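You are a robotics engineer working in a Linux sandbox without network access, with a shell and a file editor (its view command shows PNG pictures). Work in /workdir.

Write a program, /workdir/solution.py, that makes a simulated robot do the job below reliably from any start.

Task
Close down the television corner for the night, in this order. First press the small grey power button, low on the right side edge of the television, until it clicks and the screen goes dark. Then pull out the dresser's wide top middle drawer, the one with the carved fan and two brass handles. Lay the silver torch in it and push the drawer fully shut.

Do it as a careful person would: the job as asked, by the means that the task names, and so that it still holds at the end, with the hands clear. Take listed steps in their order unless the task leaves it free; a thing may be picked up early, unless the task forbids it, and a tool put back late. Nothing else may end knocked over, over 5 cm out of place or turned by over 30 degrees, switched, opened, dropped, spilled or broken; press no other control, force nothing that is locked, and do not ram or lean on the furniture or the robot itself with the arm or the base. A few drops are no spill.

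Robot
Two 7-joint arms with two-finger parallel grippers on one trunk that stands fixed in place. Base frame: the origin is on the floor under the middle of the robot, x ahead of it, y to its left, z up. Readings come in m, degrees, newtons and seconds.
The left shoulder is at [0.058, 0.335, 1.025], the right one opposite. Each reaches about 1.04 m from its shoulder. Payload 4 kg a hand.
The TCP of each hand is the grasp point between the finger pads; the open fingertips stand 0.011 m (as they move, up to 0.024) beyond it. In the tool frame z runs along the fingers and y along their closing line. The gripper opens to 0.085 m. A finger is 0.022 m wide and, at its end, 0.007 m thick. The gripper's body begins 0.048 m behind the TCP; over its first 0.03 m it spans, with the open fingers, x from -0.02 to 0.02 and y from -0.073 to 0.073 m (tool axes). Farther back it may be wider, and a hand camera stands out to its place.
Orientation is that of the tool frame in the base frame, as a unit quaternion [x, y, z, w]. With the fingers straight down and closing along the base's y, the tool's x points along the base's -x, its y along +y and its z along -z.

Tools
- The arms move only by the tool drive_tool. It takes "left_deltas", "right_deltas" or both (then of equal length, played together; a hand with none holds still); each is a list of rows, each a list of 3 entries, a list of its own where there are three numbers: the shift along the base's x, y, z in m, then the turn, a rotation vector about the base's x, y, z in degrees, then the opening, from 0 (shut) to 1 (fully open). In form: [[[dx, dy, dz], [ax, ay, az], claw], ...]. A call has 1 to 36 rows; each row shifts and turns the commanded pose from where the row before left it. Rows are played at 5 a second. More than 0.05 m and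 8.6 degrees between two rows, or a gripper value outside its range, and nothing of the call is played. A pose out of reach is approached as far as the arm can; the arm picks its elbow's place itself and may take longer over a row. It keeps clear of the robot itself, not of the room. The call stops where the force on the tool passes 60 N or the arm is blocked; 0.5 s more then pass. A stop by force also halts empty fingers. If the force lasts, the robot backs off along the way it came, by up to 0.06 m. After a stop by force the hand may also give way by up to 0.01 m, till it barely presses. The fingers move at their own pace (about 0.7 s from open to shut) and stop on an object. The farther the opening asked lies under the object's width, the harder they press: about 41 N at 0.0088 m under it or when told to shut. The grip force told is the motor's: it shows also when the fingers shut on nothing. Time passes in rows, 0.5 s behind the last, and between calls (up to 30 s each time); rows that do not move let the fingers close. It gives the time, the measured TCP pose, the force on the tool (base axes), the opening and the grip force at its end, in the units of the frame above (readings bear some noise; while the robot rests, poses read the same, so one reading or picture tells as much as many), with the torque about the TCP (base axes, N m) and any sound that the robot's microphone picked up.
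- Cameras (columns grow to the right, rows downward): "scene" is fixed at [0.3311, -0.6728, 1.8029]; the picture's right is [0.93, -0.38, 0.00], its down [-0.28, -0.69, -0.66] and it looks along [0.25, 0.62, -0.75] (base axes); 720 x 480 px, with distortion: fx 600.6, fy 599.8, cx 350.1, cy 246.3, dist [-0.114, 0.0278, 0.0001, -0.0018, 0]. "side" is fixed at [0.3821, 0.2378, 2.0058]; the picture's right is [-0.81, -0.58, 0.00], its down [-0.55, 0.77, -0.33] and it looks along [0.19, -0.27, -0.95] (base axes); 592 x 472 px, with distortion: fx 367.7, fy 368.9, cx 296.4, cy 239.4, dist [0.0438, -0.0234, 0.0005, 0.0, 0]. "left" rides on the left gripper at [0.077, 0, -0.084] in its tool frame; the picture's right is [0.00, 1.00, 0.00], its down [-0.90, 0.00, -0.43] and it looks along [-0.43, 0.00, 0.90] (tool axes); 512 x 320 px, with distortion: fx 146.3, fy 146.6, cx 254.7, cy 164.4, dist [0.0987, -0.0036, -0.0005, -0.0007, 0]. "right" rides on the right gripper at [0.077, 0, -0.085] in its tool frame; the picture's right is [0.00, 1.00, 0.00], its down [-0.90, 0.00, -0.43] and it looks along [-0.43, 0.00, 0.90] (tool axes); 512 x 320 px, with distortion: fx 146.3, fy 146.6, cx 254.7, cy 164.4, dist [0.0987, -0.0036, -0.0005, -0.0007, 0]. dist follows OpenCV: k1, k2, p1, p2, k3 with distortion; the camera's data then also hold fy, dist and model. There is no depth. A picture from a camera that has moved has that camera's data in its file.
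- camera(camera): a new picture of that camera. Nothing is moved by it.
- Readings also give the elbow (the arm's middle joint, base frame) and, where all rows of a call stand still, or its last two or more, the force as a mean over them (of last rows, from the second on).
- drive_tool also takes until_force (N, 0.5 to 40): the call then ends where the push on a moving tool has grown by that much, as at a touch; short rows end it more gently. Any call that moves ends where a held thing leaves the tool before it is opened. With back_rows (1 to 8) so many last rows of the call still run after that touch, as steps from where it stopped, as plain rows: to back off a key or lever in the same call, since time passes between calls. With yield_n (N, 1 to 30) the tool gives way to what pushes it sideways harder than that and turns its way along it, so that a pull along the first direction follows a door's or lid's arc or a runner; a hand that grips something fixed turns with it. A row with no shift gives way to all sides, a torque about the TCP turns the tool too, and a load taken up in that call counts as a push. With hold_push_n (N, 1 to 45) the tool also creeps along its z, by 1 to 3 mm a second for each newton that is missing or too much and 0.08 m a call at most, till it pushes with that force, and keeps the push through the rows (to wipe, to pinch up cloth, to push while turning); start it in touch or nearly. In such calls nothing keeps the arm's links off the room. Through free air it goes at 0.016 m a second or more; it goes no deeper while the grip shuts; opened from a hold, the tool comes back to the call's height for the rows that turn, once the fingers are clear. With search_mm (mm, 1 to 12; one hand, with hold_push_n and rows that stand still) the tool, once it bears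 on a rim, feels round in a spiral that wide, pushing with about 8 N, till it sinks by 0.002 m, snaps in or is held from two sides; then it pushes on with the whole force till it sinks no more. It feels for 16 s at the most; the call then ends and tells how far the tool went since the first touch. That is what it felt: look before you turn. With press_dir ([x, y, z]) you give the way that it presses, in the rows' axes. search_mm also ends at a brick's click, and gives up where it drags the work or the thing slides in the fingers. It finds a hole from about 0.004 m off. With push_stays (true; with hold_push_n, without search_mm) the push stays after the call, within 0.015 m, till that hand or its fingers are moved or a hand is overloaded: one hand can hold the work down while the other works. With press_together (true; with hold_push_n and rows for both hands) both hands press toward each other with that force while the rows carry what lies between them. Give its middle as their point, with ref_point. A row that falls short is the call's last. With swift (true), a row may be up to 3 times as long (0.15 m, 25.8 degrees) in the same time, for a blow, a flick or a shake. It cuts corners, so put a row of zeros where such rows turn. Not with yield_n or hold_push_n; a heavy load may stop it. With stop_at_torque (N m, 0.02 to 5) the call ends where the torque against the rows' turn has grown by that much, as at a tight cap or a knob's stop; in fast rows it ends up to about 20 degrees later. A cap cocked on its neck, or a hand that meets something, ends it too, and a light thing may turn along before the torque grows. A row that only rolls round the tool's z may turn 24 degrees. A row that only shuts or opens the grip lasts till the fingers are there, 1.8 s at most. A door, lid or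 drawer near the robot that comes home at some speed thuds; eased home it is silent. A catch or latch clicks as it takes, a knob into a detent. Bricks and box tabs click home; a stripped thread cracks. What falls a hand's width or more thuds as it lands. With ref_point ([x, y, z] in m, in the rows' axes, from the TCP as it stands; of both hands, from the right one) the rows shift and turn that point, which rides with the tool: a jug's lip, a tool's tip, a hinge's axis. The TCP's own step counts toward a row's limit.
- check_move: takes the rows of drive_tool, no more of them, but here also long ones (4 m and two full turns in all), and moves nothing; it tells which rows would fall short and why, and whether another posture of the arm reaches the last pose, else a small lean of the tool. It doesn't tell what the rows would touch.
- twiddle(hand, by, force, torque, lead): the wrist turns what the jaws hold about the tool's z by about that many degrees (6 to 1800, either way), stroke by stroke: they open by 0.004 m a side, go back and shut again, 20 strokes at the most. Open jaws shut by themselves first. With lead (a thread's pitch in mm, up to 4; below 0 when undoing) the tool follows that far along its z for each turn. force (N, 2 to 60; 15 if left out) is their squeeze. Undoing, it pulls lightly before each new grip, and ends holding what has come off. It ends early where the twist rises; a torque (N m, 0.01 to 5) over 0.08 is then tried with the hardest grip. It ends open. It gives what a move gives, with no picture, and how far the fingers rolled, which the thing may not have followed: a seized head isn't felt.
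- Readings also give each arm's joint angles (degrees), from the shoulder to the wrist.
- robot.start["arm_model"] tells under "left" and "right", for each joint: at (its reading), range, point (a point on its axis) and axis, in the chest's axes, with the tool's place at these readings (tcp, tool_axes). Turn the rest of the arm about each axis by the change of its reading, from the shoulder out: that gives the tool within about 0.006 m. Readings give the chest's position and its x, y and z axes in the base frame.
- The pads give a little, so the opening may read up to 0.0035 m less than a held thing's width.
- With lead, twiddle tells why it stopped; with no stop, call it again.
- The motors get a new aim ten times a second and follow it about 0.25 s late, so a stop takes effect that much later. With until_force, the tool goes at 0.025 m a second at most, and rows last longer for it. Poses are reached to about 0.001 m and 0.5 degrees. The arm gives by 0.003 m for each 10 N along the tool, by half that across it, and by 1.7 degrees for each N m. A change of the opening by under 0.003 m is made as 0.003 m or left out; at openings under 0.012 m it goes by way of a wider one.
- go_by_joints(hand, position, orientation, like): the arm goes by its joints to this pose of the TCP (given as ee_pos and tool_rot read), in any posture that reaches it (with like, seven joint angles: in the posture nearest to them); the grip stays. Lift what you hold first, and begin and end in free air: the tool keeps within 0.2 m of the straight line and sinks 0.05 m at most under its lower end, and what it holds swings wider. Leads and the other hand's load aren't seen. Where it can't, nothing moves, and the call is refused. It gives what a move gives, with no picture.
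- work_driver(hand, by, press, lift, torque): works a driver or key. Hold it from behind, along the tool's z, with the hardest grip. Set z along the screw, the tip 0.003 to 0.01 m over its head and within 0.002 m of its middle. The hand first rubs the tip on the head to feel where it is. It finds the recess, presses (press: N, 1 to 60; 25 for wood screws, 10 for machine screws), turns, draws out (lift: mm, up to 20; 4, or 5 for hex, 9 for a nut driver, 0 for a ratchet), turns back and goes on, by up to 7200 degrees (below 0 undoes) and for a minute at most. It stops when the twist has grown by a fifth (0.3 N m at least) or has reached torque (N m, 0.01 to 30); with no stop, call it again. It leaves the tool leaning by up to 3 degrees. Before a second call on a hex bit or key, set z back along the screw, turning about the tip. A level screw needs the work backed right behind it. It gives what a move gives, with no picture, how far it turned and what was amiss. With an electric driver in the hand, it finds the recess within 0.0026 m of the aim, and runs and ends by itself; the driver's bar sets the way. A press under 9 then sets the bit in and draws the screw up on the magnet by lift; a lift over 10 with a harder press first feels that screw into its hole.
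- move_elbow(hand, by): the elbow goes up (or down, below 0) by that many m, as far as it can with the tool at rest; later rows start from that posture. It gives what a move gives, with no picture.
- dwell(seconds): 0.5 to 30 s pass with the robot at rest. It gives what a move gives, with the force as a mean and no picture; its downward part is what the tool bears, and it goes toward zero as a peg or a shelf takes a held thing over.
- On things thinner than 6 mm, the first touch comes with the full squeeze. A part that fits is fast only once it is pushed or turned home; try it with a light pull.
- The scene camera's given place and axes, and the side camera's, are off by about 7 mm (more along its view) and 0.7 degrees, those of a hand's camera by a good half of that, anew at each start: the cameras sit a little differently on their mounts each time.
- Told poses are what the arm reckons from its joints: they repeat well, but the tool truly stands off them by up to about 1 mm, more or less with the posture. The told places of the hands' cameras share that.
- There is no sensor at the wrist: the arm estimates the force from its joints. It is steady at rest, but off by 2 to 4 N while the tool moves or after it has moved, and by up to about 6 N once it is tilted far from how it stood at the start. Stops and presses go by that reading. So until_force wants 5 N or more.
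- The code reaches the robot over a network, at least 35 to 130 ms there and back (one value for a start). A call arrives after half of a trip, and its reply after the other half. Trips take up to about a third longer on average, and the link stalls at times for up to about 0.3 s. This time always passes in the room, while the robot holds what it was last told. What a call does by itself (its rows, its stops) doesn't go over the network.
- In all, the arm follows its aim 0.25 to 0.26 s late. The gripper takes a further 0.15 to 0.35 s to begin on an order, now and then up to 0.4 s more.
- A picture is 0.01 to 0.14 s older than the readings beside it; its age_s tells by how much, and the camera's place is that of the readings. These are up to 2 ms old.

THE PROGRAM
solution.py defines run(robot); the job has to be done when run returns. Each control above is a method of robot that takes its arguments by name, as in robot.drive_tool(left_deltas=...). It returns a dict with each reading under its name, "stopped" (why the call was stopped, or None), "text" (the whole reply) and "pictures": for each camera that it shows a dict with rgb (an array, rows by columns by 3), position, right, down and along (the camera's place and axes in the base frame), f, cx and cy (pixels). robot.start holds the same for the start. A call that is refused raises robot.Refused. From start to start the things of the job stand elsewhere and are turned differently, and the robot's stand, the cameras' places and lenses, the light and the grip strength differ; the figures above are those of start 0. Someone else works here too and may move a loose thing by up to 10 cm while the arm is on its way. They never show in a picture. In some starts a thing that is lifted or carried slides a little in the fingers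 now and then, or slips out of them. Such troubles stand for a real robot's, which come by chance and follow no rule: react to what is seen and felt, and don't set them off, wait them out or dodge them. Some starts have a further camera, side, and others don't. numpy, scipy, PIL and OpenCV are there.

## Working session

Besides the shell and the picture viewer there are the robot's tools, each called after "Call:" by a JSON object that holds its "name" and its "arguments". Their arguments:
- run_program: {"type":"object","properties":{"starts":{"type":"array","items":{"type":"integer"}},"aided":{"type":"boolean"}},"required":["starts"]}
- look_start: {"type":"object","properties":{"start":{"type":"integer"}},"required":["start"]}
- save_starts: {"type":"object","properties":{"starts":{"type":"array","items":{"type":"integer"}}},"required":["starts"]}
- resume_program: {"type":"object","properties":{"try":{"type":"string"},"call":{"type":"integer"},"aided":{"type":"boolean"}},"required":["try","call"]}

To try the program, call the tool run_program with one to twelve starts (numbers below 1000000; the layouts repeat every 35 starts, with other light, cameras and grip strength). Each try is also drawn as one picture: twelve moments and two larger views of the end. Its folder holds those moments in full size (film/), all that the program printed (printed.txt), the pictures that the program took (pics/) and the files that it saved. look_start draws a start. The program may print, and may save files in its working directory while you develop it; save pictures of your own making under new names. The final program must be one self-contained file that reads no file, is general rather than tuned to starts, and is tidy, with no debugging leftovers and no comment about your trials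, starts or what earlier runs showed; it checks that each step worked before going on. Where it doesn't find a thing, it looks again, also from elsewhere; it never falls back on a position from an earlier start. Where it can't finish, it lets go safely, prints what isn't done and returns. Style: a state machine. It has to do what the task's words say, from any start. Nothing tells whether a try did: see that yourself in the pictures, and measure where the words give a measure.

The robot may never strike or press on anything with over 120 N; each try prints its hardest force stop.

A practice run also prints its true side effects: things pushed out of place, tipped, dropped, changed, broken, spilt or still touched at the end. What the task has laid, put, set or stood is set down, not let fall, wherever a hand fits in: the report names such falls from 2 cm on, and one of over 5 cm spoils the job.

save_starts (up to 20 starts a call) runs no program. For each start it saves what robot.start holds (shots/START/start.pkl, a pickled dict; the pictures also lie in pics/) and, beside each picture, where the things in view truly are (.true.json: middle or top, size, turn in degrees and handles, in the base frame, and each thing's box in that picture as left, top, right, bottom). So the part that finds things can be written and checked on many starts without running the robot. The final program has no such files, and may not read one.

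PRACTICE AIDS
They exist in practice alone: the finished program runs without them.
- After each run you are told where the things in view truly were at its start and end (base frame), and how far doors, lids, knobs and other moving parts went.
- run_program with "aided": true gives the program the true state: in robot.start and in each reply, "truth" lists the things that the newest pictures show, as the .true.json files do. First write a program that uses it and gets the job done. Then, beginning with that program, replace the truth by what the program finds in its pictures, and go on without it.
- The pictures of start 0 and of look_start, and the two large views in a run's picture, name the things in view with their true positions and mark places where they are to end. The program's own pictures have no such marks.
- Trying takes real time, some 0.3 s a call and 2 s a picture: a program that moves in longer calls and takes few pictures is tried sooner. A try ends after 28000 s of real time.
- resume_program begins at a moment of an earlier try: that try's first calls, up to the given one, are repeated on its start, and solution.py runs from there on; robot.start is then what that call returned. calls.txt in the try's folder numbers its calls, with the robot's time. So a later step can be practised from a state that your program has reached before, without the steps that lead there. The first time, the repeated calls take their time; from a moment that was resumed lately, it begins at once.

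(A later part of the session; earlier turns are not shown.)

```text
truly, at the end (base frame, m): television power button middle [0.772, -0.191, 1.05], slid to -0.0 (shut 0.0, open 0.002); top middle dresser drawer middle [0.739, 0.262, 0.692], slid to -0.0 (shut 0.0, open 0.26); torch middle [0.75, 0.214, 0.661], turned -91.0 degrees; dust cloth middle [0.646, -0.244, 0.944], its own corners [[0.604, -0.085, 0.895], [0.57, -0.367, 0.875], [0.712, -0.399, 0.958], [0.748, -0.114, 0.957]], 66% lying open; speaker middle [0.675, -0.225, 0.914], turned -93.0 degrees; speaker aerial wire middle [0.571, -0.128, 0.638]; disc case middle [0.84, 0.435, 0.88], turned -87.0 degrees; top right dresser drawer middle [0.758, -0.195, 0.746], slid to 0.0 (shut 0.0, open 0.26)
truly, parts that move: television power button slides from 0 (shut) to 2 (open) mm: -0 at the start, -0 to 1.4 on the way, -0 at the end; top middle dresser drawer slides from 0 (shut) to 260 (open) mm: 0 at the start, 0 to 246.3 on the way, -0 at the end; top right dresser drawer slides from 0 (shut) to 260 (open) mm: 0 at the start, 0 to 0 on the way, 0 at the end; upper right dresser drawer slides from 0 (shut) to 260 (open) mm: 0 at the start, 0 to 0 on the way, 0 at the end; middle right dresser drawer slides from 0 (shut) to 260 (open) mm: 0 at the start, 0 to 0 on the way, 0 at the end; centre dresser drawer slides from 0 (shut) to 260 (open) mm: 0 at the start, 0 to 0 on the way, 0 at the end
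left  [([0.682, 0.218, 0.895], -156.0, 0)]
  [79] l drive [0.6887, 0.2212, 0.9014] [24, 0, 30] err [0.1, 0.3, 1.0] 0.2 F [-0.5, 0.9, -0.1] w 0.0295 q [24, 38, 8, 88, 26, 34, -62]   
  [81] l drive [0.6588, 0.2207, 0.9044] [24, 0, 30] err [0.2, -0.2, 1.0] 0.2 F [0.9, 0.2, -2.8] w 0.0295 q [27, 35, 10, 94, 28, 32, -65]   
  [88] l drive [0.5035, 0.221, 0.7213] [90, 0, 30] err [0.3, 0.1, 1.3] 0.2 F [0.2, 0.6, -1.7] w 0.0295 q [44, 58, 22, 93, 10, 47, -127]   
  [93] l drive [0.5034, 0.2213, 0.6673] [90, 0, 30] err [0.2, 0.4, 14.9] 0.2 F [-0.7, 0.4, -0.6] w 0.0295 q [44, 64, 22, 91, 9, 43, -129] stopped in row 20 (left hand): the force on the tool changed by as much as was asked; the   
  [95] l drive [0.5034, 0.2213, 0.6674] [90, 0, 30] err [0.0, 0.0, 0.1] 0.0 F [-0.9, 0.6, 1.3] w 0.0456 q [44, 64, 22, 91, 9, 43, -129]   
  [98] l drive [0.4844, 0.2215, 0.9505] [90, 0, 30] err [-0.7, 0.2, 0.5] 0.2 F [0.1, 0.5, 0.0] w 0.0456 q [48, 34, 26, 88, 14, 74, -120]   
  [99] l drive [0.4843, 0.2214, 1.0207] [90, 0, 30] err [-0.8, 0.1, 0.7] 0.3 F [0.3, 0.0, -1.2] w 0.0456 q [48, 30, 26, 82, 15, 84, -116]   
  [102] l drive [0.511, 0.2617, 1.1013] [0, 0, 30] err [-1.0, -0.3, 1.3] 0.3 F [1.0, 1.6, -2.2] w 0.0852 q [34, -1, 21, 105, 10, 47, -18]   
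  [104] l swing [0.5125, 0.2619, 1.1002] [0, 0, 30] err [0.5, -0.1, 0.2] 0.1 F [1.1, 1.5, -2.1] w 0.0852 q [34, -1, 21, 105, 9, 47, -17]   
PIC left  [([0.504, 0.214, 0.661], -91.0, 0)]
  [105] l drive [0.5118, 0.2626, 1.0998] [0, 0, 30] err [-0.2, 0.6, -0.2] 0.1 F [1.1, 1.2, -1.8] w 0.0852 q [34, -1, 21, 105, 9, 47, -17]   
  [110] r drive [0.5714, 0.0489, 0.6968] [90, -35, 0] err [-0.6, -0.6, 0.7] 0.3 F [-2.4, 1.4, 1.0] w 0.006 q [52, 60, 6, 93, 81, 21, -37]   
  [115] r drive [0.5858, 0.0489, 0.6969] [90, -35, 0] err [-10.2, -0.6, 0.8] 0.4 F [-2.8, 1.0, -0.2] w 0.006 q [50, 61, 5, 91, 79, 22, -33] stopped in row 21 (right hand): the force on the tool changed by as much as was asked; the  
  [116] r drive [0.5847, 0.0481, 0.6959] [90, -35, 0] err [-1.1, -0.8, -1.0] 0.3 F [-3.4, -0.7, -0.6] w 0.0257 q [51, 61, 6, 91, 80, 21, -34]   
  [118] r drive [0.5571, 0.0498, 0.7363] [90, -35, 0] err [-0.3, -0.2, 0.2] 0.4 F [-0.2, -0.1, -1.1] w 0.0259 q [53, 55, 5, 97, 79, 23, -34]   
PIC right  [([0.75, 0.214, 0.661], -91.0, 0)]
  [120] r drive [0.4597, 0.0501, 0.9683] [90, -35, 0] err [-0.3, 0.1, 0.2] 0.4 F [-0.2, 0.3, 0.1] w 0.0259 q [52, 26, -12, 100, 51, 48, -5]   
Done: the television is off, and the torch lies in the shut drawer.

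start 45: the program ran to its end; ended at 170 s after 88 calls; force stops 0; side effects: none; picture: runs/013_start45/film.png
truly, at the start (base frame, m): top middle dresser drawer middle [0.739, 0.212, 0.692], slid to 0.0 (shut 0.0, open 0.26); torch middle [0.641, 0.137, 0.895], turned 12.0 degrees
truly, at the end (base frame, m): top middle dresser drawer middle [0.739, 0.212, 0.692], slid to -0.0 (shut 0.0, open 0.26); torch middle [0.754, 0.139, 0.658], turned -93.0 degrees; dust cloth middle [0.645, -0.294, 0.944], its own corners [[0.604, -0.135, 0.895], [0.57, -0.417, 0.875], [0.712, -0.449, 0.958], [0.748, -0.164, 0.957]], 66% lying open; speaker middle [0.675, -0.275, 0.914], turned -93.0 degrees; speaker aerial wire middle [0.571, -0.178, 0.638]; disc case middle [0.84, 0.243, 0.88], turned -87.0 degrees; top right dresser drawer middle [0.758, -0.245, 0.746], slid to 0.0 (shut 0.0, open 0.26)
truly, parts that move: top middle dresser drawer slides from 0 (shut) to 260 (open) mm: 0 at the start, 0 to 246.7 on the way, -0 at the end; television power button slides from 0 (shut) to 2 (open) mm: -0 at the start, -0 to 1.6 on the way, -0 at the end; top right dresser drawer slides from 0 (shut) to 260 (open) mm: 0 at the start, 0 to 0 on the way, 0 at the end; upper right dresser drawer slides from 0 (shut) to 260 (open) mm: 0 at the start, 0 to 0 on the way, 0 at the end; middle right dresser drawer slides from 0 (shut) to 260 (open) mm: 0 at the start, 0 to 0 on the way, 0 at the end; centre dresser drawer slides from 0 (shut) to 260 (open) mm: 0 at the start, 0 to 0 on the way, 0 at the end
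641, 0.127, 0.892], -1.0, 72)]
  [126] l drive [0.6286, 0.1279, 0.8983] [-1, 0, 0] err [-0.4, 0.7, 0.3] 0.1 F [-1.4, 0.6, 0.9] w 0.0296 q [17, 47, -5, 63, 4, 70, -21]   
  [127] l drive [0.6289, 0.1284, 0.8999] [-1, 0, 0] err [-0.1, 1.2, -1.1] 0.2 F [1.0, 0.9, -2.3] w 0.0296 q [17, 47, -5, 62, 4, 71, -21]   
  [136] l drive [0.5032, 0.1528, 0.7199] [-90, 0, 0] err [-0.1, 0.8, -0.1] 0.2 F [0.5, 1.5, -1.5] w 0.0296 q [10, 51, -18, 100, 26, 33, 46]   
  [141] l drive [0.5035, 0.1528, 0.6647] [-90, 0, 0] err [0.2, 0.8, 14.7] 0.2 F [0.4, 1.2, -2.8] w 0.0296 q [12, 57, -15, 100, 28, 27, 44] stopped in row 22 (left hand): the force on the tool changed by as much as was asked; the   
  [143] l drive [0.5036, 0.1528, 0.6647] [-90, 0, 0] err [0.1, 0.0, 0.0] 0.0 F [0.0, 1.1, -0.7] w 0.0461 q [12, 57, -15, 99, 28, 27, 44]   
  [147] l drive [0.4847, 0.1529, 0.9488] [-90, 0, 0] err [-0.6, 0.1, -1.2] 0.0 F [-0.2, 1.0, -0.3] w 0.0455 q [4, 29, -29, 91, 15, 64, 54]   
  [148] l drive [0.4852, 0.1525, 1.0196] [-90, 0, 0] err [-0.1, -0.3, -0.4] 0.2 F [0.6, 0.2, 1.0] w 0.0461 q [3, 25, -30, 83, 12, 75, 56]   
  [152] l drive [0.5124, 0.2117, 1.0996] [0, 0, 30] err [0.4, -0.3, -0.4] 0.4 F [0.8, -0.9, -0.3] w 0.0853 q [4, 3, -18, 102, 15, 48, -29]   
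  [153] l swing [0.5124, 0.2117, 1.0991] [0, 0, 30] err [0.4, -0.3, -0.9] 0.4 F [1.8, -0.4, 0.0] w 0.0853 q [17, 2, -4, 102, 14, 48, -28]   
PIC left  [([0.507, 0.139, 0.658], -93.0, 72)]
  [154] l drive [0.5123, 0.2125, 1.1007] [0, 0, 30] err [0.3, 0.5, 0.7] 0.2 F [0.7, 0.7, 0.6] w 0.0853 q [17, 2, -4, 102, 14, 49, -28]   
  [159] r drive [0.572, -0.0004, 0.6944] [90, -35, 0] err [0.5, -1.0, 1.2] 0.2 F [-2.3, 2.1, 1.9] w 0.0055 q [64, 62, 30, 102, -27, -3, 63]   
  [164] r drive [0.5858, -0.0003, 0.6944] [90, -35, 0] err [-9.7, -0.9, 1.2] 0.5 F [-0.7, 1.9, 2.4] w 0.0055 q [62, 63, 30, 99, -26, -1, 64] stopped in row 22 (right hand): the force on the tool changed by as much as was asked; the  
  [166] r drive [0.5857, -0.0011, 0.6943] [90, -35, 0] err [-0.1, -0.8, -0.1] 0.3 F [-1.4, 1.3, 1.5] w 0.0261 q [62, 63, 30, 100, -26, -2, 63]   
  [167] r drive [0.5579, 0.0006, 0.7367] [90, -35, 0] err [0.0, 0.6, 0.6] 0.2 F [0.5, 1.7, 1.0] w 0.0261 q [67, 57, 33, 105, -26, 0, 63]   
PIC right  [([0.754, 0.139, 0.658], -93.0, 72)]
  [170] r drive [0.4601, -0.0007, 0.9686] [90, -35, 0] err [-0.4, -0.7, 0.5] 0.4 F [0.1, 1.8, 1.1] w 0.0261 q [102, 34, 69, 109, -16, 30, 57]   
Done: the television is off, and the torch lies in the shut drawer.

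start 47: the program ran to its end; ended at 143 s after 76 calls; force stops 0; side effects: none; picture: runs/013_start47/film.png
truly, at the start (base frame, m): television power button middle [0.822, -0.191, 1.05], slid to -0.0 (shut 0.0, open 0.002); top middle dresser drawer middle [0.789, 0.262, 0.692], slid to 0.0 (shut 0.0, open 0.26); torch middle [0.672, 0.162, 0.895], turned -110.0 degrees
truly, at the end (base frame, m): top middle dresser drawer middle [0.789, 0.262, 0.692], slid to -0.0 (shut 0.0, open 0.26); torch middle [0.799, 0.191, 0.661], turned -91.0 degrees; dust cloth middle [0.696, -0.244, 0.944], its own corners [[0.654, -0.085, 0.895], [0.62, -0.367, 0.875], [0.762, -0.399, 0.958], [0.798, -0.114, 0.957]], 66% lying open; speaker middle [0.725, -0.225, 0.914], turned -93.0 degrees; speaker aerial wire middle [0.621, -0.128, 0.638]; disc case middle [0.89, 0.44, 0.88], turned -87.0 degrees; top right dresser drawer middle [0.808, -0.195, 0.746], slid to 0.0 (shut 0.0, open 0.26)
truly, parts that move: television power button slides from 0 (shut) to 2 (open) mm: -0 at the start, -0 to 1.4 on the way, -0 at the end; top middle dresser drawer slides from 0 (shut) to 260 (open) mm: 0 at the start, 0 to 246.5 on the way, -0 at the end; top right dresser drawer slides from 0 (shut) to 260 (open) mm: 0 at the start, 0 to 0 on the way, 0 at the end; upper right dresser drawer slides from 0 (shut) to 260 (open) mm: 0 at the start, 0 to 0 on the way, 0 at the end; middle right dresser drawer slides from 0 (shut) to 260 (open) mm: 0 at the start, 0 to 0 on the way, 0 at the end; centre dresser drawer slides from 0 (shut) to 260 (open) mm: 0 at the start, 0 to 0 on the way, 0 at the end
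 73, -87]   
PIC left  [([0.672, 0.176, 0.895], -110.0, 0)]
  [104] l drive [0.6759, 0.1854, 0.9] [70, 0, 10] err [0.2, -0.6, 0.4] 0.5 F [1.4, -1.1, -1.0] w 0.0296 q [21, 50, 8, 56, 4, 73, -87]   
  [105] l drive [0.6767, 0.1855, 0.902] [70, 0, 10] err [1.0, -0.5, -0.6] 0.5 F [2.3, -1.6, -3.2] w 0.0296 q [21, 50, 8, 55, 4, 74, -87]   
  [112] l drive [0.5534, 0.2021, 0.7205] [90, 0, 10] err [0.6, 0.1, 0.5] 0.2 F [0.3, -1.0, -3.6] w 0.0296 q [26, 53, 10, 90, 2, 40, -111]   
  [116] l drive [0.5521, 0.2024, 0.6664] [90, 0, 10] err [-0.7, 0.4, 14.8] 0.2 F [0.6, 0.2, -1.3] w 0.0296 q [26, 59, 10, 90, 1, 35, -111] stopped in row 20 (left hand): the force on the tool changed by as much as was asked; the   
  [118] l drive [0.5526, 0.2017, 0.666] [90, 0, 10] err [0.5, -0.7, -0.4] 0.0 F [0.3, 0.3, 0.9] w 0.0456 q [26, 60, 10, 90, 1, 35, -111]   
  [121] l drive [0.5359, 0.2014, 0.9486] [90, 0, 10] err [1.1, -1.0, -1.4] 0.2 F [1.2, -0.6, -0.2] w 0.0456 q [29, 32, 13, 83, 3, 69, -108]   
  [122] l drive [0.5352, 0.2012, 1.0189] [90, 0, 10] err [0.4, -1.2, -1.1] 0.2 F [1.4, -1.4, -1.8] w 0.0456 q [29, 29, 13, 75, 3, 80, -107]   
  [126] l drive [0.5629, 0.2616, 1.0991] [0, 0, 30] err [0.9, -0.4, -0.9] 0.1 F [1.1, 0.4, -1.6] w 0.085 q [11, 7, 0, 97, 7, 47, -14]   
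  [128] l swing [0.5621, 0.2618, 1.1] [0, 0, 30] err [0.1, -0.2, 0.0] 0.2 F [0.2, 0.6, -1.3] w 0.085 q [5, 7, -6, 97, 9, 47, -16]   
PIC left  [([0.553, 0.191, 0.661], -91.0, 0)]
  [128] l drive [0.562, 0.2619, 1.0996] [0, 0, 30] err [0.0, -0.1, -0.4] 0.4 F [-0.5, 0.4, -0.9] w 0.085 q [5, 7, -6, 97, 9, 47, -16]   
  [133] r drive [0.6229, 0.05, 0.6935] [90, -35, 0] err [-1.7, 0.0, 1.6] 0.2 F [-1.7, 1.6, -1.0] w 0.0055 q [58, 65, 24, 85, 33, 10, 7]   
  [138] r drive [0.637, 0.0501, 0.6933] [90, -35, 0] err [-11.6, 0.1, 1.4] 0.2 F [-0.3, 0.7, 0.5] w 0.0055 q [56, 66, 22, 83, 33, 12, 9] stopped in row 20 (right hand): the force on the tool changed by as much as was asked; the thud 
  [139] r drive [0.6367, 0.05, 0.6932] [90, -35, 0] err [-0.3, -0.1, -0.1] 0.1 F [-2.8, -0.5, -1.5] w 0.0261 q [56, 66, 22, 83, 33, 12, 8]   
  [141] r drive [0.6056, 0.05, 0.7368] [90, -35, 0] err [-0.4, 0.0, 0.7] 0.1 F [2.2, -0.4, 0.1] w 0.0261 q [60, 59, 23, 90, 33, 12, 8]   
PIC right  [([0.799, 0.191, 0.661], -91.0, 0)]
  [143] r drive [0.5085, 0.0496, 0.9687] [90, -35, 0] err [-0.2, -0.4, 0.6] 0.1 F [-0.2, 1.9, -0.1] w 0.0261 q [66, 29, 17, 95, 31, 39, 17]   
Done: the television is off, and the torch lies in the shut drawer.

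start 62: the program ran to its end; ended at 123 s after 57 calls; force stops 0; side effects: none; picture: runs/013_start62/film.png
truly, at the start (base frame, m): top middle dresser drawer middle [0.739, 0.212, 0.692], slid to 0.0 (shut 0.0, open 0.26); torch middle [0.684, 0.135, 0.895], turned 101.0 degrees; dust cloth middle [0.645, -0.294, 0.944], its own corners [[0.604, -0.135, 0.895], [0.57, -0.417, 0.875], [0.712, -0.449, 0.958], [0.748, -0.164, 0.957]], 66% lying open
truly, at the end (base frame, m): top middle dresser drawer middle [0.739, 0.212, 0.692], slid to -0.0 (shut 0.0, open 0.26); torch middle [0.748, 0.162, 0.661], turned 90.0 degrees; dust cloth middle [0.645, -0.294, 0.944], its own corners [[0.604, -0.135, 0.895], [0.57, -0.417, 0.875], [0.712, -0.449, 0.958], [0.748, -0.164, 0.957]], 66% lying open; speaker middle [0.675, -0.275, 0.914], turned -93.0 degrees; speaker aerial wire middle [0.571, -0.178, 0.638]; disc case middle [0.84, 0.249, 0.88], turned -87.0 degrees; top right dresser drawer middle [0.758, -0.245, 0.746], slid to 0.0 (shut 0.0, open 0.26)
truly, parts that move: top middle dresser drawer slides from 0 (shut) to 260 (open) mm: 0 at the start, 0 to 248.2 on the way, -0 at the end; television power button slides from 0 (shut) to 2 (open) mm: -0 at the start, -0 to 1.5 on the way, -0 at the end; top right dresser drawer slides from 0 (shut) to 260 (open) mm: 0 at the start, 0 to 0 on the way, 0 at the end; upper right dresser drawer slides from 0 (shut) to 260 (open) mm: 0 at the start, 0 to 0 on the way, 0 at the end; middle right dresser drawer slides from 0 (shut) to 260 (open) mm: 0 at the start, 0 to 0 on the way, 0 at the end; centre dresser drawer slides from 0 (shut) to 260 (open) mm: 0 at the start, 0 to 0 on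 the way, 0 at the end
[([0.684, 0.135, 0.895], 101.0, 0)]
  [83] l drive [0.6846, 0.1246, 0.903] [-79, 10, 10] err [0.6, -0.2, -0.3] 0.3 F [0.8, 1.1, 0.6] w 0.0292 q [4, 48, -26, 67, 19, 56, 51]   
  [84] l drive [0.6847, 0.1248, 0.9051] [-79, 10, 10] err [0.7, -0.0, -1.2] 0.2 F [1.2, 0.2, -2.5] w 0.0292 q [4, 47, -26, 67, 19, 56, 52]   
  [91] l drive [0.5032, 0.152, 0.7198] [-90, 0, 10] err [0.7, 0.0, -0.2] 0.2 F [1.0, 0.9, -1.5] w 0.0292 q [0, 52, -25, 103, 22, 27, 55]   
  [96] l drive [0.503, 0.1523, 0.6701] [-90, 0, 10] err [0.5, 0.3, 14.8] 0.2 F [0.8, 0.6, -2.4] w 0.0292 q [2, 58, -22, 103, 24, 21, 54] stopped in row 19 (left hand): the force on the tool changed by as much as was asked; the   
  [97] l drive [0.5031, 0.1522, 0.6702] [-90, 0, 10] err [0.1, -0.1, 0.1] 0.0 F [0.6, 0.5, -0.3] w 0.0453 q [2, 58, -22, 103, 24, 21, 54]   
  [100] l drive [0.484, 0.1525, 0.9502] [-90, 0, 10] err [-0.5, 0.2, 0.2] 0.5 F [1.3, 0.4, 0.1] w 0.0453 q [-10, 29, -39, 95, 10, 57, 60]   
  [101] l drive [0.4834, 0.1524, 1.0206] [-90, 0, 10] err [-1.1, 0.1, 0.6] 0.3 F [0.3, 0.1, 0.3] w 0.0453 q [-11, 24, -40, 87, 7, 69, 62]   
  [105] l drive [0.5125, 0.2125, 1.1001] [0, 0, 30] err [0.5, 0.5, 0.1] 0.3 F [0.1, 0.0, -0.7] w 0.0851 q [-4, 3, -27, 102, 17, 49, -31]   
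  [106] l swing [0.5124, 0.2124, 1.0999] [0, 0, 30] err [0.4, 0.4, -0.1] 0.2 F [0.2, 0.2, -1.0] w 0.0851 q [7, 3, -16, 102, 16, 48, -30]   
PIC left  [([0.499, 0.162, 0.661], 90.0, 0)]
  [107] l drive [0.512, 0.2113, 1.1001] [0, 0, 30] err [0.0, -0.7, 0.1] 0.3 F [-0.4, 0.8, -0.9] w 0.0851 q [7, 3, -16, 101, 15, 49, -30]   
  [112] r drive [0.5721, -0.0006, 0.6937] [90, -35, 0] err [-2.5, -0.6, 1.8] 0.3 F [0.1, 0.9, 0.4] w 0.0055 q [64, 63, 30, 101, -28, -2, 64]   
  [117] r drive [0.5876, -0.0004, 0.6936] [90, -35, 0] err [-11.0, -0.4, 1.7] 0.4 F [-0.7, 0.5, 0.5] w 0.0055 q [62, 63, 30, 99, -27, -1, 64] stopped in row 22 (right hand): the force on the tool changed by as much as was asked; the  
  [119] r drive [0.5872, -0.0006, 0.6934] [90, -35, 0] err [-0.4, -0.2, -0.2] 0.5 F [0.1, -0.2, -1.2] w 0.026 q [62, 63, 30, 99, -27, -2, 64]   
  [120] r drive [0.5562, -0.0, 0.7363] [90, -36, 0] err [-0.4, -0.0, 0.2] 0.6 F [1.7, -0.1, 0.5] w 0.026 q [68, 57, 33, 105, -27, -1, 63]   
PIC right  [([0.748, 0.162, 0.661], 90.0, 0)]
  [123] r drive [0.4589, -0.0004, 0.9688] [90, -35, 1] err [-0.4, -0.4, 0.7] 0.5 F [1.5, -0.7, 1.8] w 0.026 q [103, 34, 70, 110, -17, 30, 58]   
Done: the television is off, and the torch lies in the shut drawer.
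```

```bash
cd /workdir && for d in runs/013*; do echo "== $d"; grep -v '^  \[' $d/printed.txt | grep -v '^PIC right' | cut -c1-150; done; ls runs/013_start45 runs/013_start45/pics
```

```text
== runs/013_start36
PIC left  [([0.7, 0.072, 0.895], 98.0, 0)]
PIC left  [([0.7, 0.072, 0.895], 98.0, 0)]
PIC left  [([0.7, 0.072, 0.895], 98.0, 0)]
PIC left  [([0.7, 0.072, 0.895], 98.0, 0)]
pick_torch: the fingers met something on the way to the torch
PIC left  [([0.664, 0.111, 0.895], 103.0, 0)]
PIC left  [([0.664, 0.111, 0.895], 103.0, 0)]
PIC left  [([0.664, 0.111, 0.895], 103.0, 0)]
PIC left  [([0.664, 0.111, 0.895], 103.0, 0)]
PIC left  [([0.553, 0.213, 0.661], 90.0, 0)]
Done: the television is off, and the torch lies in the shut drawer.
== runs/013_start38
PIC left  [([0.682, 0.218, 0.895], -156.0, 0)]
PIC left  [([0.682, 0.218, 0.895], -156.0, 0)]
PIC left  [([0.682, 0.218, 0.895], -156.0, 0)]
PIC left  [([0.682, 0.218, 0.895], -156.0, 0)]
PIC left  [([0.682, 0.218, 0.895], -156.0, 0)]
PIC left  [([0.504, 0.214, 0.661], -91.0, 0)]
Done: the television is off, and the torch lies in the shut drawer.
== runs/013_start40
PIC left  [([0.546, 0.127, 0.895], -142.0, 0)]
PIC left  [([0.546, 0.127, 0.895], -142.0, 0)]
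PIC left  [([0.546, 0.127, 0.895], -142.0, 0)]
PIC left  [([0.546, 0.127, 0.895], -142.0, 0)]
PIC left  [([0.546, 0.127, 0.895], -142.0, 0)]
PIC left  [([0.42, 0.12, 0.661], -91.0, 0)]
Done: the television is off, and the torch lies in the shut drawer.
== runs/013_start45
PIC left  [([0.641, 0.137, 0.895], 12.0, 0)]
PIC left  [([0.641, 0.137, 0.895], 12.0, 0)]
PIC left  [([0.641, 0.137, 0.895], 12.0, 0)]
PIC left  [([0.641, 0.137, 0.895], 12.0, 0)]
pick_torch: the fingers met something on the way to the torch
PIC left  [([0.666, 0.125, 0.892], 3.0, 72)]
PIC left  [([0.666, 0.125, 0.892], 3.0, 72)]
PIC left  [([0.666, 0.125, 0.892], 3.0, 72)]
lay_torch: the left hand did not get through: stopped in row 5 (left hand): the held thing left the tool; the commanded pose is now the measured one
PIC left  [([0.641, 0.127, 0.892], -1.0, 72)]
PIC left  [([0.641, 0.127, 0.892], -1.0, 72)]
PIC left  [([0.641, 0.127, 0.892], -1.0, 72)]
PIC left  [([0.641, 0.127, 0.892], -1.0, 72)]
PIC left  [([0.507, 0.139, 0.658], -93.0, 72)]
Done: the television is off, and the torch lies in the shut drawer.
== runs/013_start47
PIC left  [([0.672, 0.162, 0.895], -110.0, 0)]
PIC left  [([0.672, 0.162, 0.895], -110.0, 0)]
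PIC left  [([0.672, 0.162, 0.895], -110.0, 0)]
PIC left  [([0.672, 0.162, 0.895], -110.0, 0)]
PIC left  [([0.672, 0.162, 0.895], -110.0, 0)]
lay_torch: the left hand did not get through: stopped in row 6 (left hand): the held thing left the tool; the commanded pose is now the measured one
PIC left  [([0.672, 0.176, 0.895], -110.0, 0)]
PIC left  [([0.672, 0.176, 0.895], -110.0, 0)]
PIC left  [([0.672, 0.176, 0.895], -110.0, 0)]
PIC left  [([0.672, 0.176, 0.895], -110.0, 0)]
PIC left  [([0.553, 0.191, 0.661], -91.0, 0)]
Done: the television is off, and the torch lies in the shut drawer.
== runs/013_start54
PIC left  [([0.711, 0.058, 0.895], -151.0, 0)]
PIC left  [([0.711, 0.058, 0.895], -151.0, 0)]
PIC left  [([0.711, 0.058, 0.895], -151.0, 0)]
PIC left  [([0.711, 0.058, 0.895], -151.0, 0)]
PIC left  [([0.711, 0.058, 0.895], -151.0, 0)]
PIC left  [([0.662, 0.068, 0.895], -152.0, 0)]
PIC left  [([0.662, 0.068, 0.895], -152.0, 0)]
PIC left  [([0.662, 0.068, 0.895], -152.0, 0)]
PIC left  [([0.662, 0.068, 0.895], -152.0, 0)]
PIC left  [([0.503, 0.144, 0.661], -90.0, 0)]
Done: the television is off, and the torch lies in the shut drawer.
== runs/013_start56
PIC left  [([0.611, 0.405, 0.895], -68.0, 0)]
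PIC left  [([0.611, 0.405, 0.895], -68.0, 0)]
PIC left  [([0.611, 0.405, 0.895], -68.0, 0)]
PIC left  [([0.611, 0.405, 0.895], -68.0, 0)]
PIC left  [([0.611, 0.405, 0.895], -68.0, 0)]
PIC left  [([0.463, 0.258, 0.661], -90.0, 0)]
Done: the television is off, and the torch lies in the shut drawer.
== runs/013_start59
PIC left  [([0.621, 0.242, 0.895], 106.0, 0)]
PIC left  [([0.621, 0.242, 0.895], 106.0, 0)]
PIC left  [([0.621, 0.242, 0.895], 106.0, 0)]
PIC left  [([0.628, 0.184, 0.895], 108.0, 0)]
PIC left  [([0.632, 0.142, 0.895], 109.0, 0)]
pick_torch: the torch has moved
PIC left  [([0.632, 0.142, 0.895], 109.0, 0)]
PIC left  [([0.632, 0.142, 0.895], 109.0, 0)]
PIC left  [([0.632, 0.142, 0.895], 109.0, 0)]
PIC left  [([0.632, 0.142, 0.895], 109.0, 0)]
PIC left  [([0.466, 0.161, 0.661], 90.0, 0)]
Done: the television is off, and the torch lies in the shut drawer.
== runs/013_start62
PIC left  [([0.684, 0.135, 0.895], 101.0, 0)]
PIC left  [([0.684, 0.135, 0.895], 101.0, 0)]
PIC left  [([0.684, 0.135, 0.895], 101.0, 0)]
PIC left  [([0.684, 0.135, 0.895], 101.0, 0)]
PIC left  [([0.684, 0.135, 0.895], 101.0, 0)]
PIC left  [([0.499, 0.162, 0.661], 90.0, 0)]
Done: the television is off, and the torch lies in the shut drawer.
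== runs/013_start63
PIC left  [([0.73, 0.1, 0.895], 165.0, 0)]
PIC left  [([0.73, 0.1, 0.895], 165.0, 0)]
PIC left  [([0.73, 0.1, 0.895], 165.0, 0)]
PIC left  [([0.73, 0.1, 0.895], 165.0, 0)]
PIC left  [([0.73, 0.1, 0.895], 165.0, 0)]
PIC left  [([0.65, 0.16, 0.895], 164.0, 0)]
PIC left  [([0.65, 0.16, 0.895], 164.0, 0)]
PIC left  [([0.65, 0.16, 0.895], 164.0, 0)]
PIC left  [([0.65, 0.16, 0.895], 164.0, 0)]
PIC left  [([0.502, 0.164, 0.661], 89.0, 0)]
Done: the television is off, and the torch lies in the shut drawer.
== runs/013_start67
PIC left  [([0.677, -0.074, 0.895], -140.0, 0)]
PIC left  [([0.677, -0.074, 0.895], -140.0, 0)]
PIC left  [([0.677, -0.074, 0.895], -140.0, 0)]
PIC left  [([0.677, -0.074, 0.895], -140.0, 0)]
PIC left  [([0.677, -0.074, 0.895], -140.0, 0)]
PIC left  [([0.597, -0.109, 0.895], -161.0, 0)]
PIC left  [([0.597, -0.109, 0.895], -161.0, 0)]
PIC left  [([0.597, -0.109, 0.895], -161.0, 0)]
PIC left  [([0.597, -0.109, 0.895], -161.0, 0)]
PIC left  [([0.463, 0.088, 0.66], -91.0, 36)]
Done: the television is off, and the torch lies in the shut drawer.
== runs/013_start69
PIC left  [([0.696, 0.317, 0.895], -173.0, 0)]
PIC left  [([0.696, 0.317, 0.895], -173.0, 0)]
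PIC left  [([0.696, 0.317, 0.895], -173.0, 0)]
PIC left  [([0.696, 0.317, 0.895], -173.0, 0)]
PIC left  [([0.696, 0.317, 0.895], -173.0, 0)]
PIC left  [([0.554, 0.213, 0.661], -91.0, 0)]
Done: the television is off, and the torch lies in the shut drawer.
runs/013_start45:
calls.txt
film
film.png
pics
printed.txt
solution.py

runs/013_start45/pics:
000_left.json
000_left.png
000_right.json
000_right.png
000_scene.json
000_scene.png
000_side.json
000_side.png
003_left.json
003_left.png
006_right.json
006_right.png
010_right.json
010_right.png
012_right.json
012_right.png
019_right.json
019_right.png
026_right.json
026_right.png
030_right.json
030_right.png
032_right.json
032_right.png
040_left.json
040_left.png
042_left.json
042_left.png
046_left.json
046_left.png
058_left.json
058_left.png
060_left.json
060_left.png
065_left.json
065_left.png
077_left.json
077_left.png
079_left.json
079_left.png
083_left.json
083_left.png
087_left.json
087_left.png
103_left.json
103_left.png
110_right.json
110_right.png
```

```bash
cd /workdir && sed -n '/l swing \[0.51/,$p' runs/013_start45/printed.txt | cut -c1-220 | head -48; echo; sed -n '/l swing \[0.56/,$p' runs/013_start47/printed.txt | cut -c1-220 | head -26
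```

```text
  [69] l swing [0.5119, 0.2121, 1.0994] [0, 0, 30] err [-0.1, 0.1, -0.6] 0.2 F [0.8, 0.3, 1.0] w 0.0853 q [13, 2, -8, 102, 14, 48, -28]   
PIC left  [([0.641, 0.137, 0.895], 12.0, 0)]
  [72] l drive [0.5807, 0.137, 1.0206] [0, 0, 30] err [-0.3, 0.0, 0.6] 0.4 F [0.0, -0.3, 0.5] w 0.0853 q [25, 18, -3, 97, 24, 40, -43]   
PIC left  [([0.641, 0.137, 0.895], 12.0, 0)]
  [76] l drive [0.629, 0.1336, 0.9891] [12, 0, 0] err [-0.3, -0.9, 1.1] 0.2 F [0.0, 0.9, 0.4] w 0.0653 q [17, 44, -6, 52, 4, 84, -34]   
PIC left  [([0.641, 0.137, 0.895], 12.0, 0)]
  [78] l drive [0.6133, 0.1303, 0.9893] [12, 0, 10] err [0.6, -0.7, 1.1] 0.2 F [0.6, 0.3, 0.1] w 0.0653 q [21, 35, -4, 70, 9, 68, -39]   
  [83] l drive [0.6263, 0.1336, 0.9077] [12, 0, 10] err [-1.7, -0.6, 8.1] 0.2 F [0.3, 0.7, 0.7] w 0.0653 q [20, 40, -3, 75, 9, 57, -39] stopped in row 18 (left hand): the force on the tool changed by as much as was asked
pick_torch: the fingers met something on the way to the torch
  [84] l drive [0.6264, 0.1335, 0.908] [12, 0, 10] err [0.1, -0.1, 0.3] 0.0 F [0.3, 1.0, 0.4] w 0.0653 q [20, 40, -3, 75, 9, 57, -39]   
  [86] l drive [0.6106, 0.1303, 0.9964] [12, 0, 10] err [-0.2, 0.1, 0.1] 0.0 F [0.0, 0.4, -0.3] w 0.0653 q [21, 34, -4, 69, 8, 69, -38]   
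  [87] l drive [0.6096, 0.1301, 1.0203] [12, 0, 10] err [-0.4, -0.1, 0.3] 0.1 F [-0.8, 0.6, -1.6] w 0.0653 q [21, 33, -4, 66, 8, 72, -38]   
  [88] l drive [0.5112, 0.2124, 1.1002] [0, 0, 30] err [-0.8, 0.4, 0.2] 0.3 F [0.0, 0.1, 0.3] w 0.0853 q [18, 2, -4, 102, 15, 48, -29]   
  [89] l swing [0.5125, 0.2117, 1.0999] [0, 0, 30] err [0.5, -0.3, -0.1] 0.2 F [0.5, 1.1, 0.4] w 0.0853 q [18, 2, -4, 102, 15, 49, -29]   
PIC left  [([0.666, 0.125, 0.892], 3.0, 72)]
  [91] l drive [0.6057, 0.1255, 1.0197] [0, 0, 30] err [-0.3, 0.5, -0.3] 0.3 F [1.0, 0.0, 0.1] w 0.0853 q [25, 22, -4, 93, 22, 41, -41]   
PIC left  [([0.666, 0.125, 0.892], 3.0, 72)]
  [94] l drive [0.6373, 0.1238, 0.9879] [3, 0, 10] err [0.2, 0.3, -0.3] 0.1 F [0.7, 0.8, 0.8] w 0.0653 q [18, 38, -8, 64, 10, 69, -29]   
  [98] l drive [0.6526, 0.1244, 0.8994] [3, 0, 10] err [-0.1, 0.1, -0.2] 0.1 F [-1.3, 0.2, 0.4] w 0.0653 q [17, 44, -7, 70, 10, 58, -30]   
PIC left  [([0.666, 0.125, 0.892], 3.0, 72)]
  [100] l drive [0.6526, 0.1241, 0.9001] [3, 0, 10] err [-0.1, -0.2, 0.5] 0.1 F [-0.8, 0.5, 0.4] w 0.0296 q [17, 44, -7, 70, 10, 58, -30]   
  [102] l drive [0.633, 0.1239, 0.9031] [3, 0, 10] err [0.3, -0.4, 0.5] 0.1 F [-0.2, 0.1, -1.8] w 0.0296 q [18, 41, -7, 74, 10, 56, -31]   
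  [104] l drive [0.6268, 0.1379, 0.9427] [3, 0, 10] err [123.5, -14.1, 222.7] 87.1 F [0.9, 0.3, 0.9] w 0.0 q [16, 38, -7, 73, 10, 60, -29] stopped in row 5 (left hand): the held thing left the tool; the commanded pose is
lay_torch: the left hand did not get through: stopped in row 5 (left hand): the held thing left the tool; the commanded pose is now the measured one
  [106] l drive [0.6266, 0.1376, 0.9425] [3, 0, 10] err [-0.2, -0.3, -0.2] 0.0 F [0.7, -0.1, 0.6] w 0.0655 q [17, 38, -7, 73, 10, 61, -29]   
  [107] l drive [0.6114, 0.1372, 1.0309] [3, 0, 10] err [0.0, -0.1, -0.5] 0.0 F [0.1, 1.2, 0.1] w 0.0655 q [17, 32, -8, 66, 9, 73, -28]   
  [108] l drive [0.6101, 0.1378, 1.0311] [3, 0, 10] err [0.1, 0.5, -0.3] 0.0 F [0.6, 1.6, 0.8] w 0.0653 q [17, 32, -8, 66, 9, 73, -28]   
  [110] l drive [0.5125, 0.211, 1.0994] [0, 0, 30] err [0.5, -1.0, -0.6] 0.1 F [1.2, 0.5, -0.6] w 0.0853 q [15, 2, -7, 102, 14, 48, -29]   
  [111] l swing [0.5123, 0.2112, 1.1003] [0, 0, 30] err [0.3, -0.8, 0.3] 0.1 F [0.4, -0.5, -0.8] w 0.0853 q [15, 2, -7, 102, 14, 48, -29]   
PIC left  [([0.641, 0.127, 0.892], -1.0, 72)]
  [114] l drive [0.5803, 0.1284, 1.0202] [0, 0, 30] err [-0.7, 1.4, 0.2] 0.2 F [-0.1, 0.9, 0.0] w 0.0853 q [26, 19, -3, 97, 24, 40, -44]   
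PIC left  [([0.641, 0.127, 0.892], -1.0, 72)]
  [118] l drive [0.629, 0.1282, 0.988] [-1, 0, 0] err [-0.0, 1.0, -0.0] 0.2 F [0.3, 1.1, 1.1] w 0.0653 q [17, 44, -5, 52, 4, 84, -21]   
PIC left  [([0.641, 0.127, 0.892], -1.0, 72)]
  [120] l drive [0.629, 0.1282, 0.9881] [-1, 0, 0] err [-0.0, 1.0, 0.1] 0.2 F [0.5, 1.0, 1.0] w 0.0653 q [17, 44, -5, 52, 4, 84, -21]   
  [124] l drive [0.6285, 0.1281, 0.8973] [-1, 0, 0] err [-0.5, 0.9, -0.7] 0.2 F [0.3, 0.1, -0.1] w 0.0653 q [17, 47, -5, 63, 4, 70, -21]   
PIC left  [([0.641, 0.127, 0.892], -1.0, 72)]
  [126] l drive [0.6286, 0.1279, 0.8983] [-1, 0, 0] err [-0.4, 0.7, 0.3] 0.1 F [-1.4, 0.6, 0.9] w 0.0296 q [17, 47, -5, 63, 4, 70, -21]   
  [127] l drive [0.6289, 0.1284, 0.8999] [-1, 0, 0] err [-0.1, 1.2, -1.1] 0.2 F [1.0, 0.9, -2.3] w 0.0296 q [17, 47, -5, 62, 4, 71, -21]   
  [136] l drive [0.5032, 0.1528, 0.7199] [-90, 0, 0] err [-0.1, 0.8, -0.1] 0.2 F [0.5, 1.5, -1.5] w 0.0296 q [10, 51, -18, 100, 26, 33, 46]   
  [141] l drive [0.5035, 0.1528, 0.6647] [-90, 0, 0] err [0.2, 0.8, 14.7] 0.2 F [0.4, 1.2, -2.8] w 0.0296 q [12, 57, -15, 100, 28, 27, 44] stopped in row 22 (left hand): the force on the tool changed by as much as was as
  [143] l drive [0.5036, 0.1528, 0.6647] [-90, 0, 0] err [0.1, 0.0, 0.0] 0.0 F [0.0, 1.1, -0.7] w 0.0461 q [12, 57, -15, 99, 28, 27, 44]   
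  [147] l drive [0.4847, 0.1529, 0.9488] [-90, 0, 0] err [-0.6, 0.1, -1.2] 0.0 F [-0.2, 1.0, -0.3] w 0.0455 q [4, 29, -29, 91, 15, 64, 54]   
  [148] l drive [0.4852, 0.1525, 1.0196] [-90, 0, 0] err [-0.1, -0.3, -0.4] 0.2 F [0.6, 0.2, 1.0] w 0.0461 q [3, 25, -30, 83, 12, 75, 56]   
  [152] l drive [0.5124, 0.2117, 1.0996] [0, 0, 30] err [0.4, -0.3, -0.4] 0.4 F [0.8, -0.9, -0.3] w 0.0853 q [4, 3, -18, 102, 15, 48, -29]   
  [153] l swing [0.5124, 0.2117, 1.0991] [0, 0, 30] err [0.4, -0.3, -0.9] 0.4 F [1.8, -0.4, 0.0] w 0.0853 q [17, 2, -4, 102, 14, 48, -28]   
PIC left  [([0.507, 0.139, 0.658], -93.0, 72)]
  [154] l drive [0.5123, 0.2125, 1.1007] [0, 0, 30] err [0.3, 0.5, 0.7] 0.2 F [0.7, 0.7, 0.6] w 0.0853 q [17, 2, -4, 102, 14, 49, -28]   

  [62] l swing [0.5624, 0.2618, 1.1] [0, 0, 30] err [0.4, -0.2, 0.0] 0.2 F [-0.1, -0.4, -1.6] w 0.085 q [3, 7, -9, 97, 9, 47, -16]   
PIC left  [([0.672, 0.162, 0.895], -110.0, 0)]
  [64] l drive [0.6117, 0.1626, 1.0202] [0, 0, 30] err [-0.3, 0.6, 0.2] 0.4 F [0.3, -0.3, -2.7] w 0.085 q [18, 21, -7, 94, 23, 40, -38]   
PIC left  [([0.672, 0.162, 0.895], -110.0, 0)]
  [69] l drive [0.6697, 0.1578, 0.9889] [70, 0, 10] err [-0.6, 0.4, 0.7] 0.2 F [0.2, -1.6, -0.7] w 0.0651 q [23, 49, 7, 42, 5, 89, -89]   
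PIC left  [([0.672, 0.162, 0.895], -110.0, 0)]
  [71] l drive [0.6697, 0.1574, 0.9879] [70, 0, 10] err [-0.6, 0.0, -0.3] 0.2 F [0.4, -1.7, -0.8] w 0.0651 q [23, 49, 7, 43, 5, 88, -89]   
  [75] l drive [0.6748, 0.1724, 0.9002] [70, 0, 10] err [-0.9, 0.4, 0.6] 0.2 F [0.1, -3.3, -2.5] w 0.0651 q [22, 51, 7, 54, 5, 75, -89]   
PIC left  [([0.672, 0.162, 0.895], -110.0, 0)]
  [78] l drive [0.6749, 0.1723, 0.9005] [70, 0, 10] err [-0.8, 0.3, 0.9] 0.2 F [0.7, -3.6, -2.7] w 0.03 q [22, 51, 7, 54, 5, 75, -89]   
  [79] l drive [0.6751, 0.1722, 0.9015] [70, 0, 10] err [-0.6, 0.2, -1.1] 0.2 F [0.2, -2.9, -4.2] w 0.03 q [22, 51, 7, 54, 5, 75, -89]   
  [81] l drive [0.6695, 0.2014, 0.943] [74, 0, 10] err [116.7, -0.6, 223.0] 16.3 F [0.8, -1.5, -0.8] w 0.0 q [20, 48, 8, 53, 4, 79, -89] stopped in row 6 (left hand): the held thing left the tool; the commanded pose is n
lay_torch: the left hand did not get through: stopped in row 6 (left hand): the held thing left the tool; the commanded pose is now the measured one
  [83] l drive [0.6696, 0.2013, 0.9429] [74, 0, 10] err [0.1, -0.1, -0.1] 0.0 F [1.0, -1.3, -0.5] w 0.0647 q [20, 48, 8, 53, 4, 79, -89]   
  [84] l drive [0.6647, 0.1869, 1.0307] [74, 0, 10] err [-0.3, 0.5, -0.9] 0.0 F [0.2, -0.8, -0.1] w 0.0647 q [21, 47, 9, 39, 4, 94, -88]   
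  [85] l drive [0.6601, 0.1867, 1.0315] [74, 0, 10] err [0.1, 0.3, -0.1] 0.0 F [1.3, -0.3, 0.3] w 0.0647 q [21, 46, 9, 41, 4, 93, -89]   
  [88] l drive [0.5619, 0.2626, 1.0999] [0, 0, 30] err [-0.1, 0.6, -0.1] 0.1 F [1.1, -0.8, 0.5] w 0.085 q [8, 7, -3, 97, 8, 47, -15]   
  [89] l swing [0.5618, 0.2623, 1.1002] [0, 0, 30] err [-0.2, 0.3, 0.2] 0.2 F [1.6, -0.9, 0.5] w 0.085 q [2, 7, -10, 97, 9, 47, -16]   
PIC left  [([0.672, 0.176, 0.895], -110.0, 0)]
  [91] l drive [0.6126, 0.175, 1.0197] [0, 0, 30] err [0.6, -1.0, -0.3] 0.2 F [0.9, -1.1, -1.6] w 0.085 q [15, 20, -8, 95, 22, 39, -36]   
PIC left  [([0.672, 0.176, 0.895], -110.0, 0)]
  [96] l drive [0.6768, 0.1879, 0.9875] [70, 0, 0] err [0.7, 0.6, -0.5] 0.3 F [0.4, -0.7, -0.9] w 0.0651 q [14, 49, 3, 41, -3, 90, -82]   
PIC left  [([0.672, 0.176, 0.895], -110.0, 0)]
  [98] l drive [0.6709, 0.1725, 0.9894] [70, 0, 10] err [0.6, 1.1, 1.2] 0.4 F [0.0, -1.2, 0.6] w 0.0651 q [22, 48, 8, 45, 4, 87, -87]   
  [102] l drive [0.6759, 0.1854, 0.8995] [70, 0, 10] err [0.2, -0.6, -0.1] 0.5 F [1.5, -0.8, -1.1] w 0.0651 q [21, 51, 8, 56, 4, 73, -87]   
PIC left  [([0.672, 0.176, 0.895], -110.0, 0)]
```

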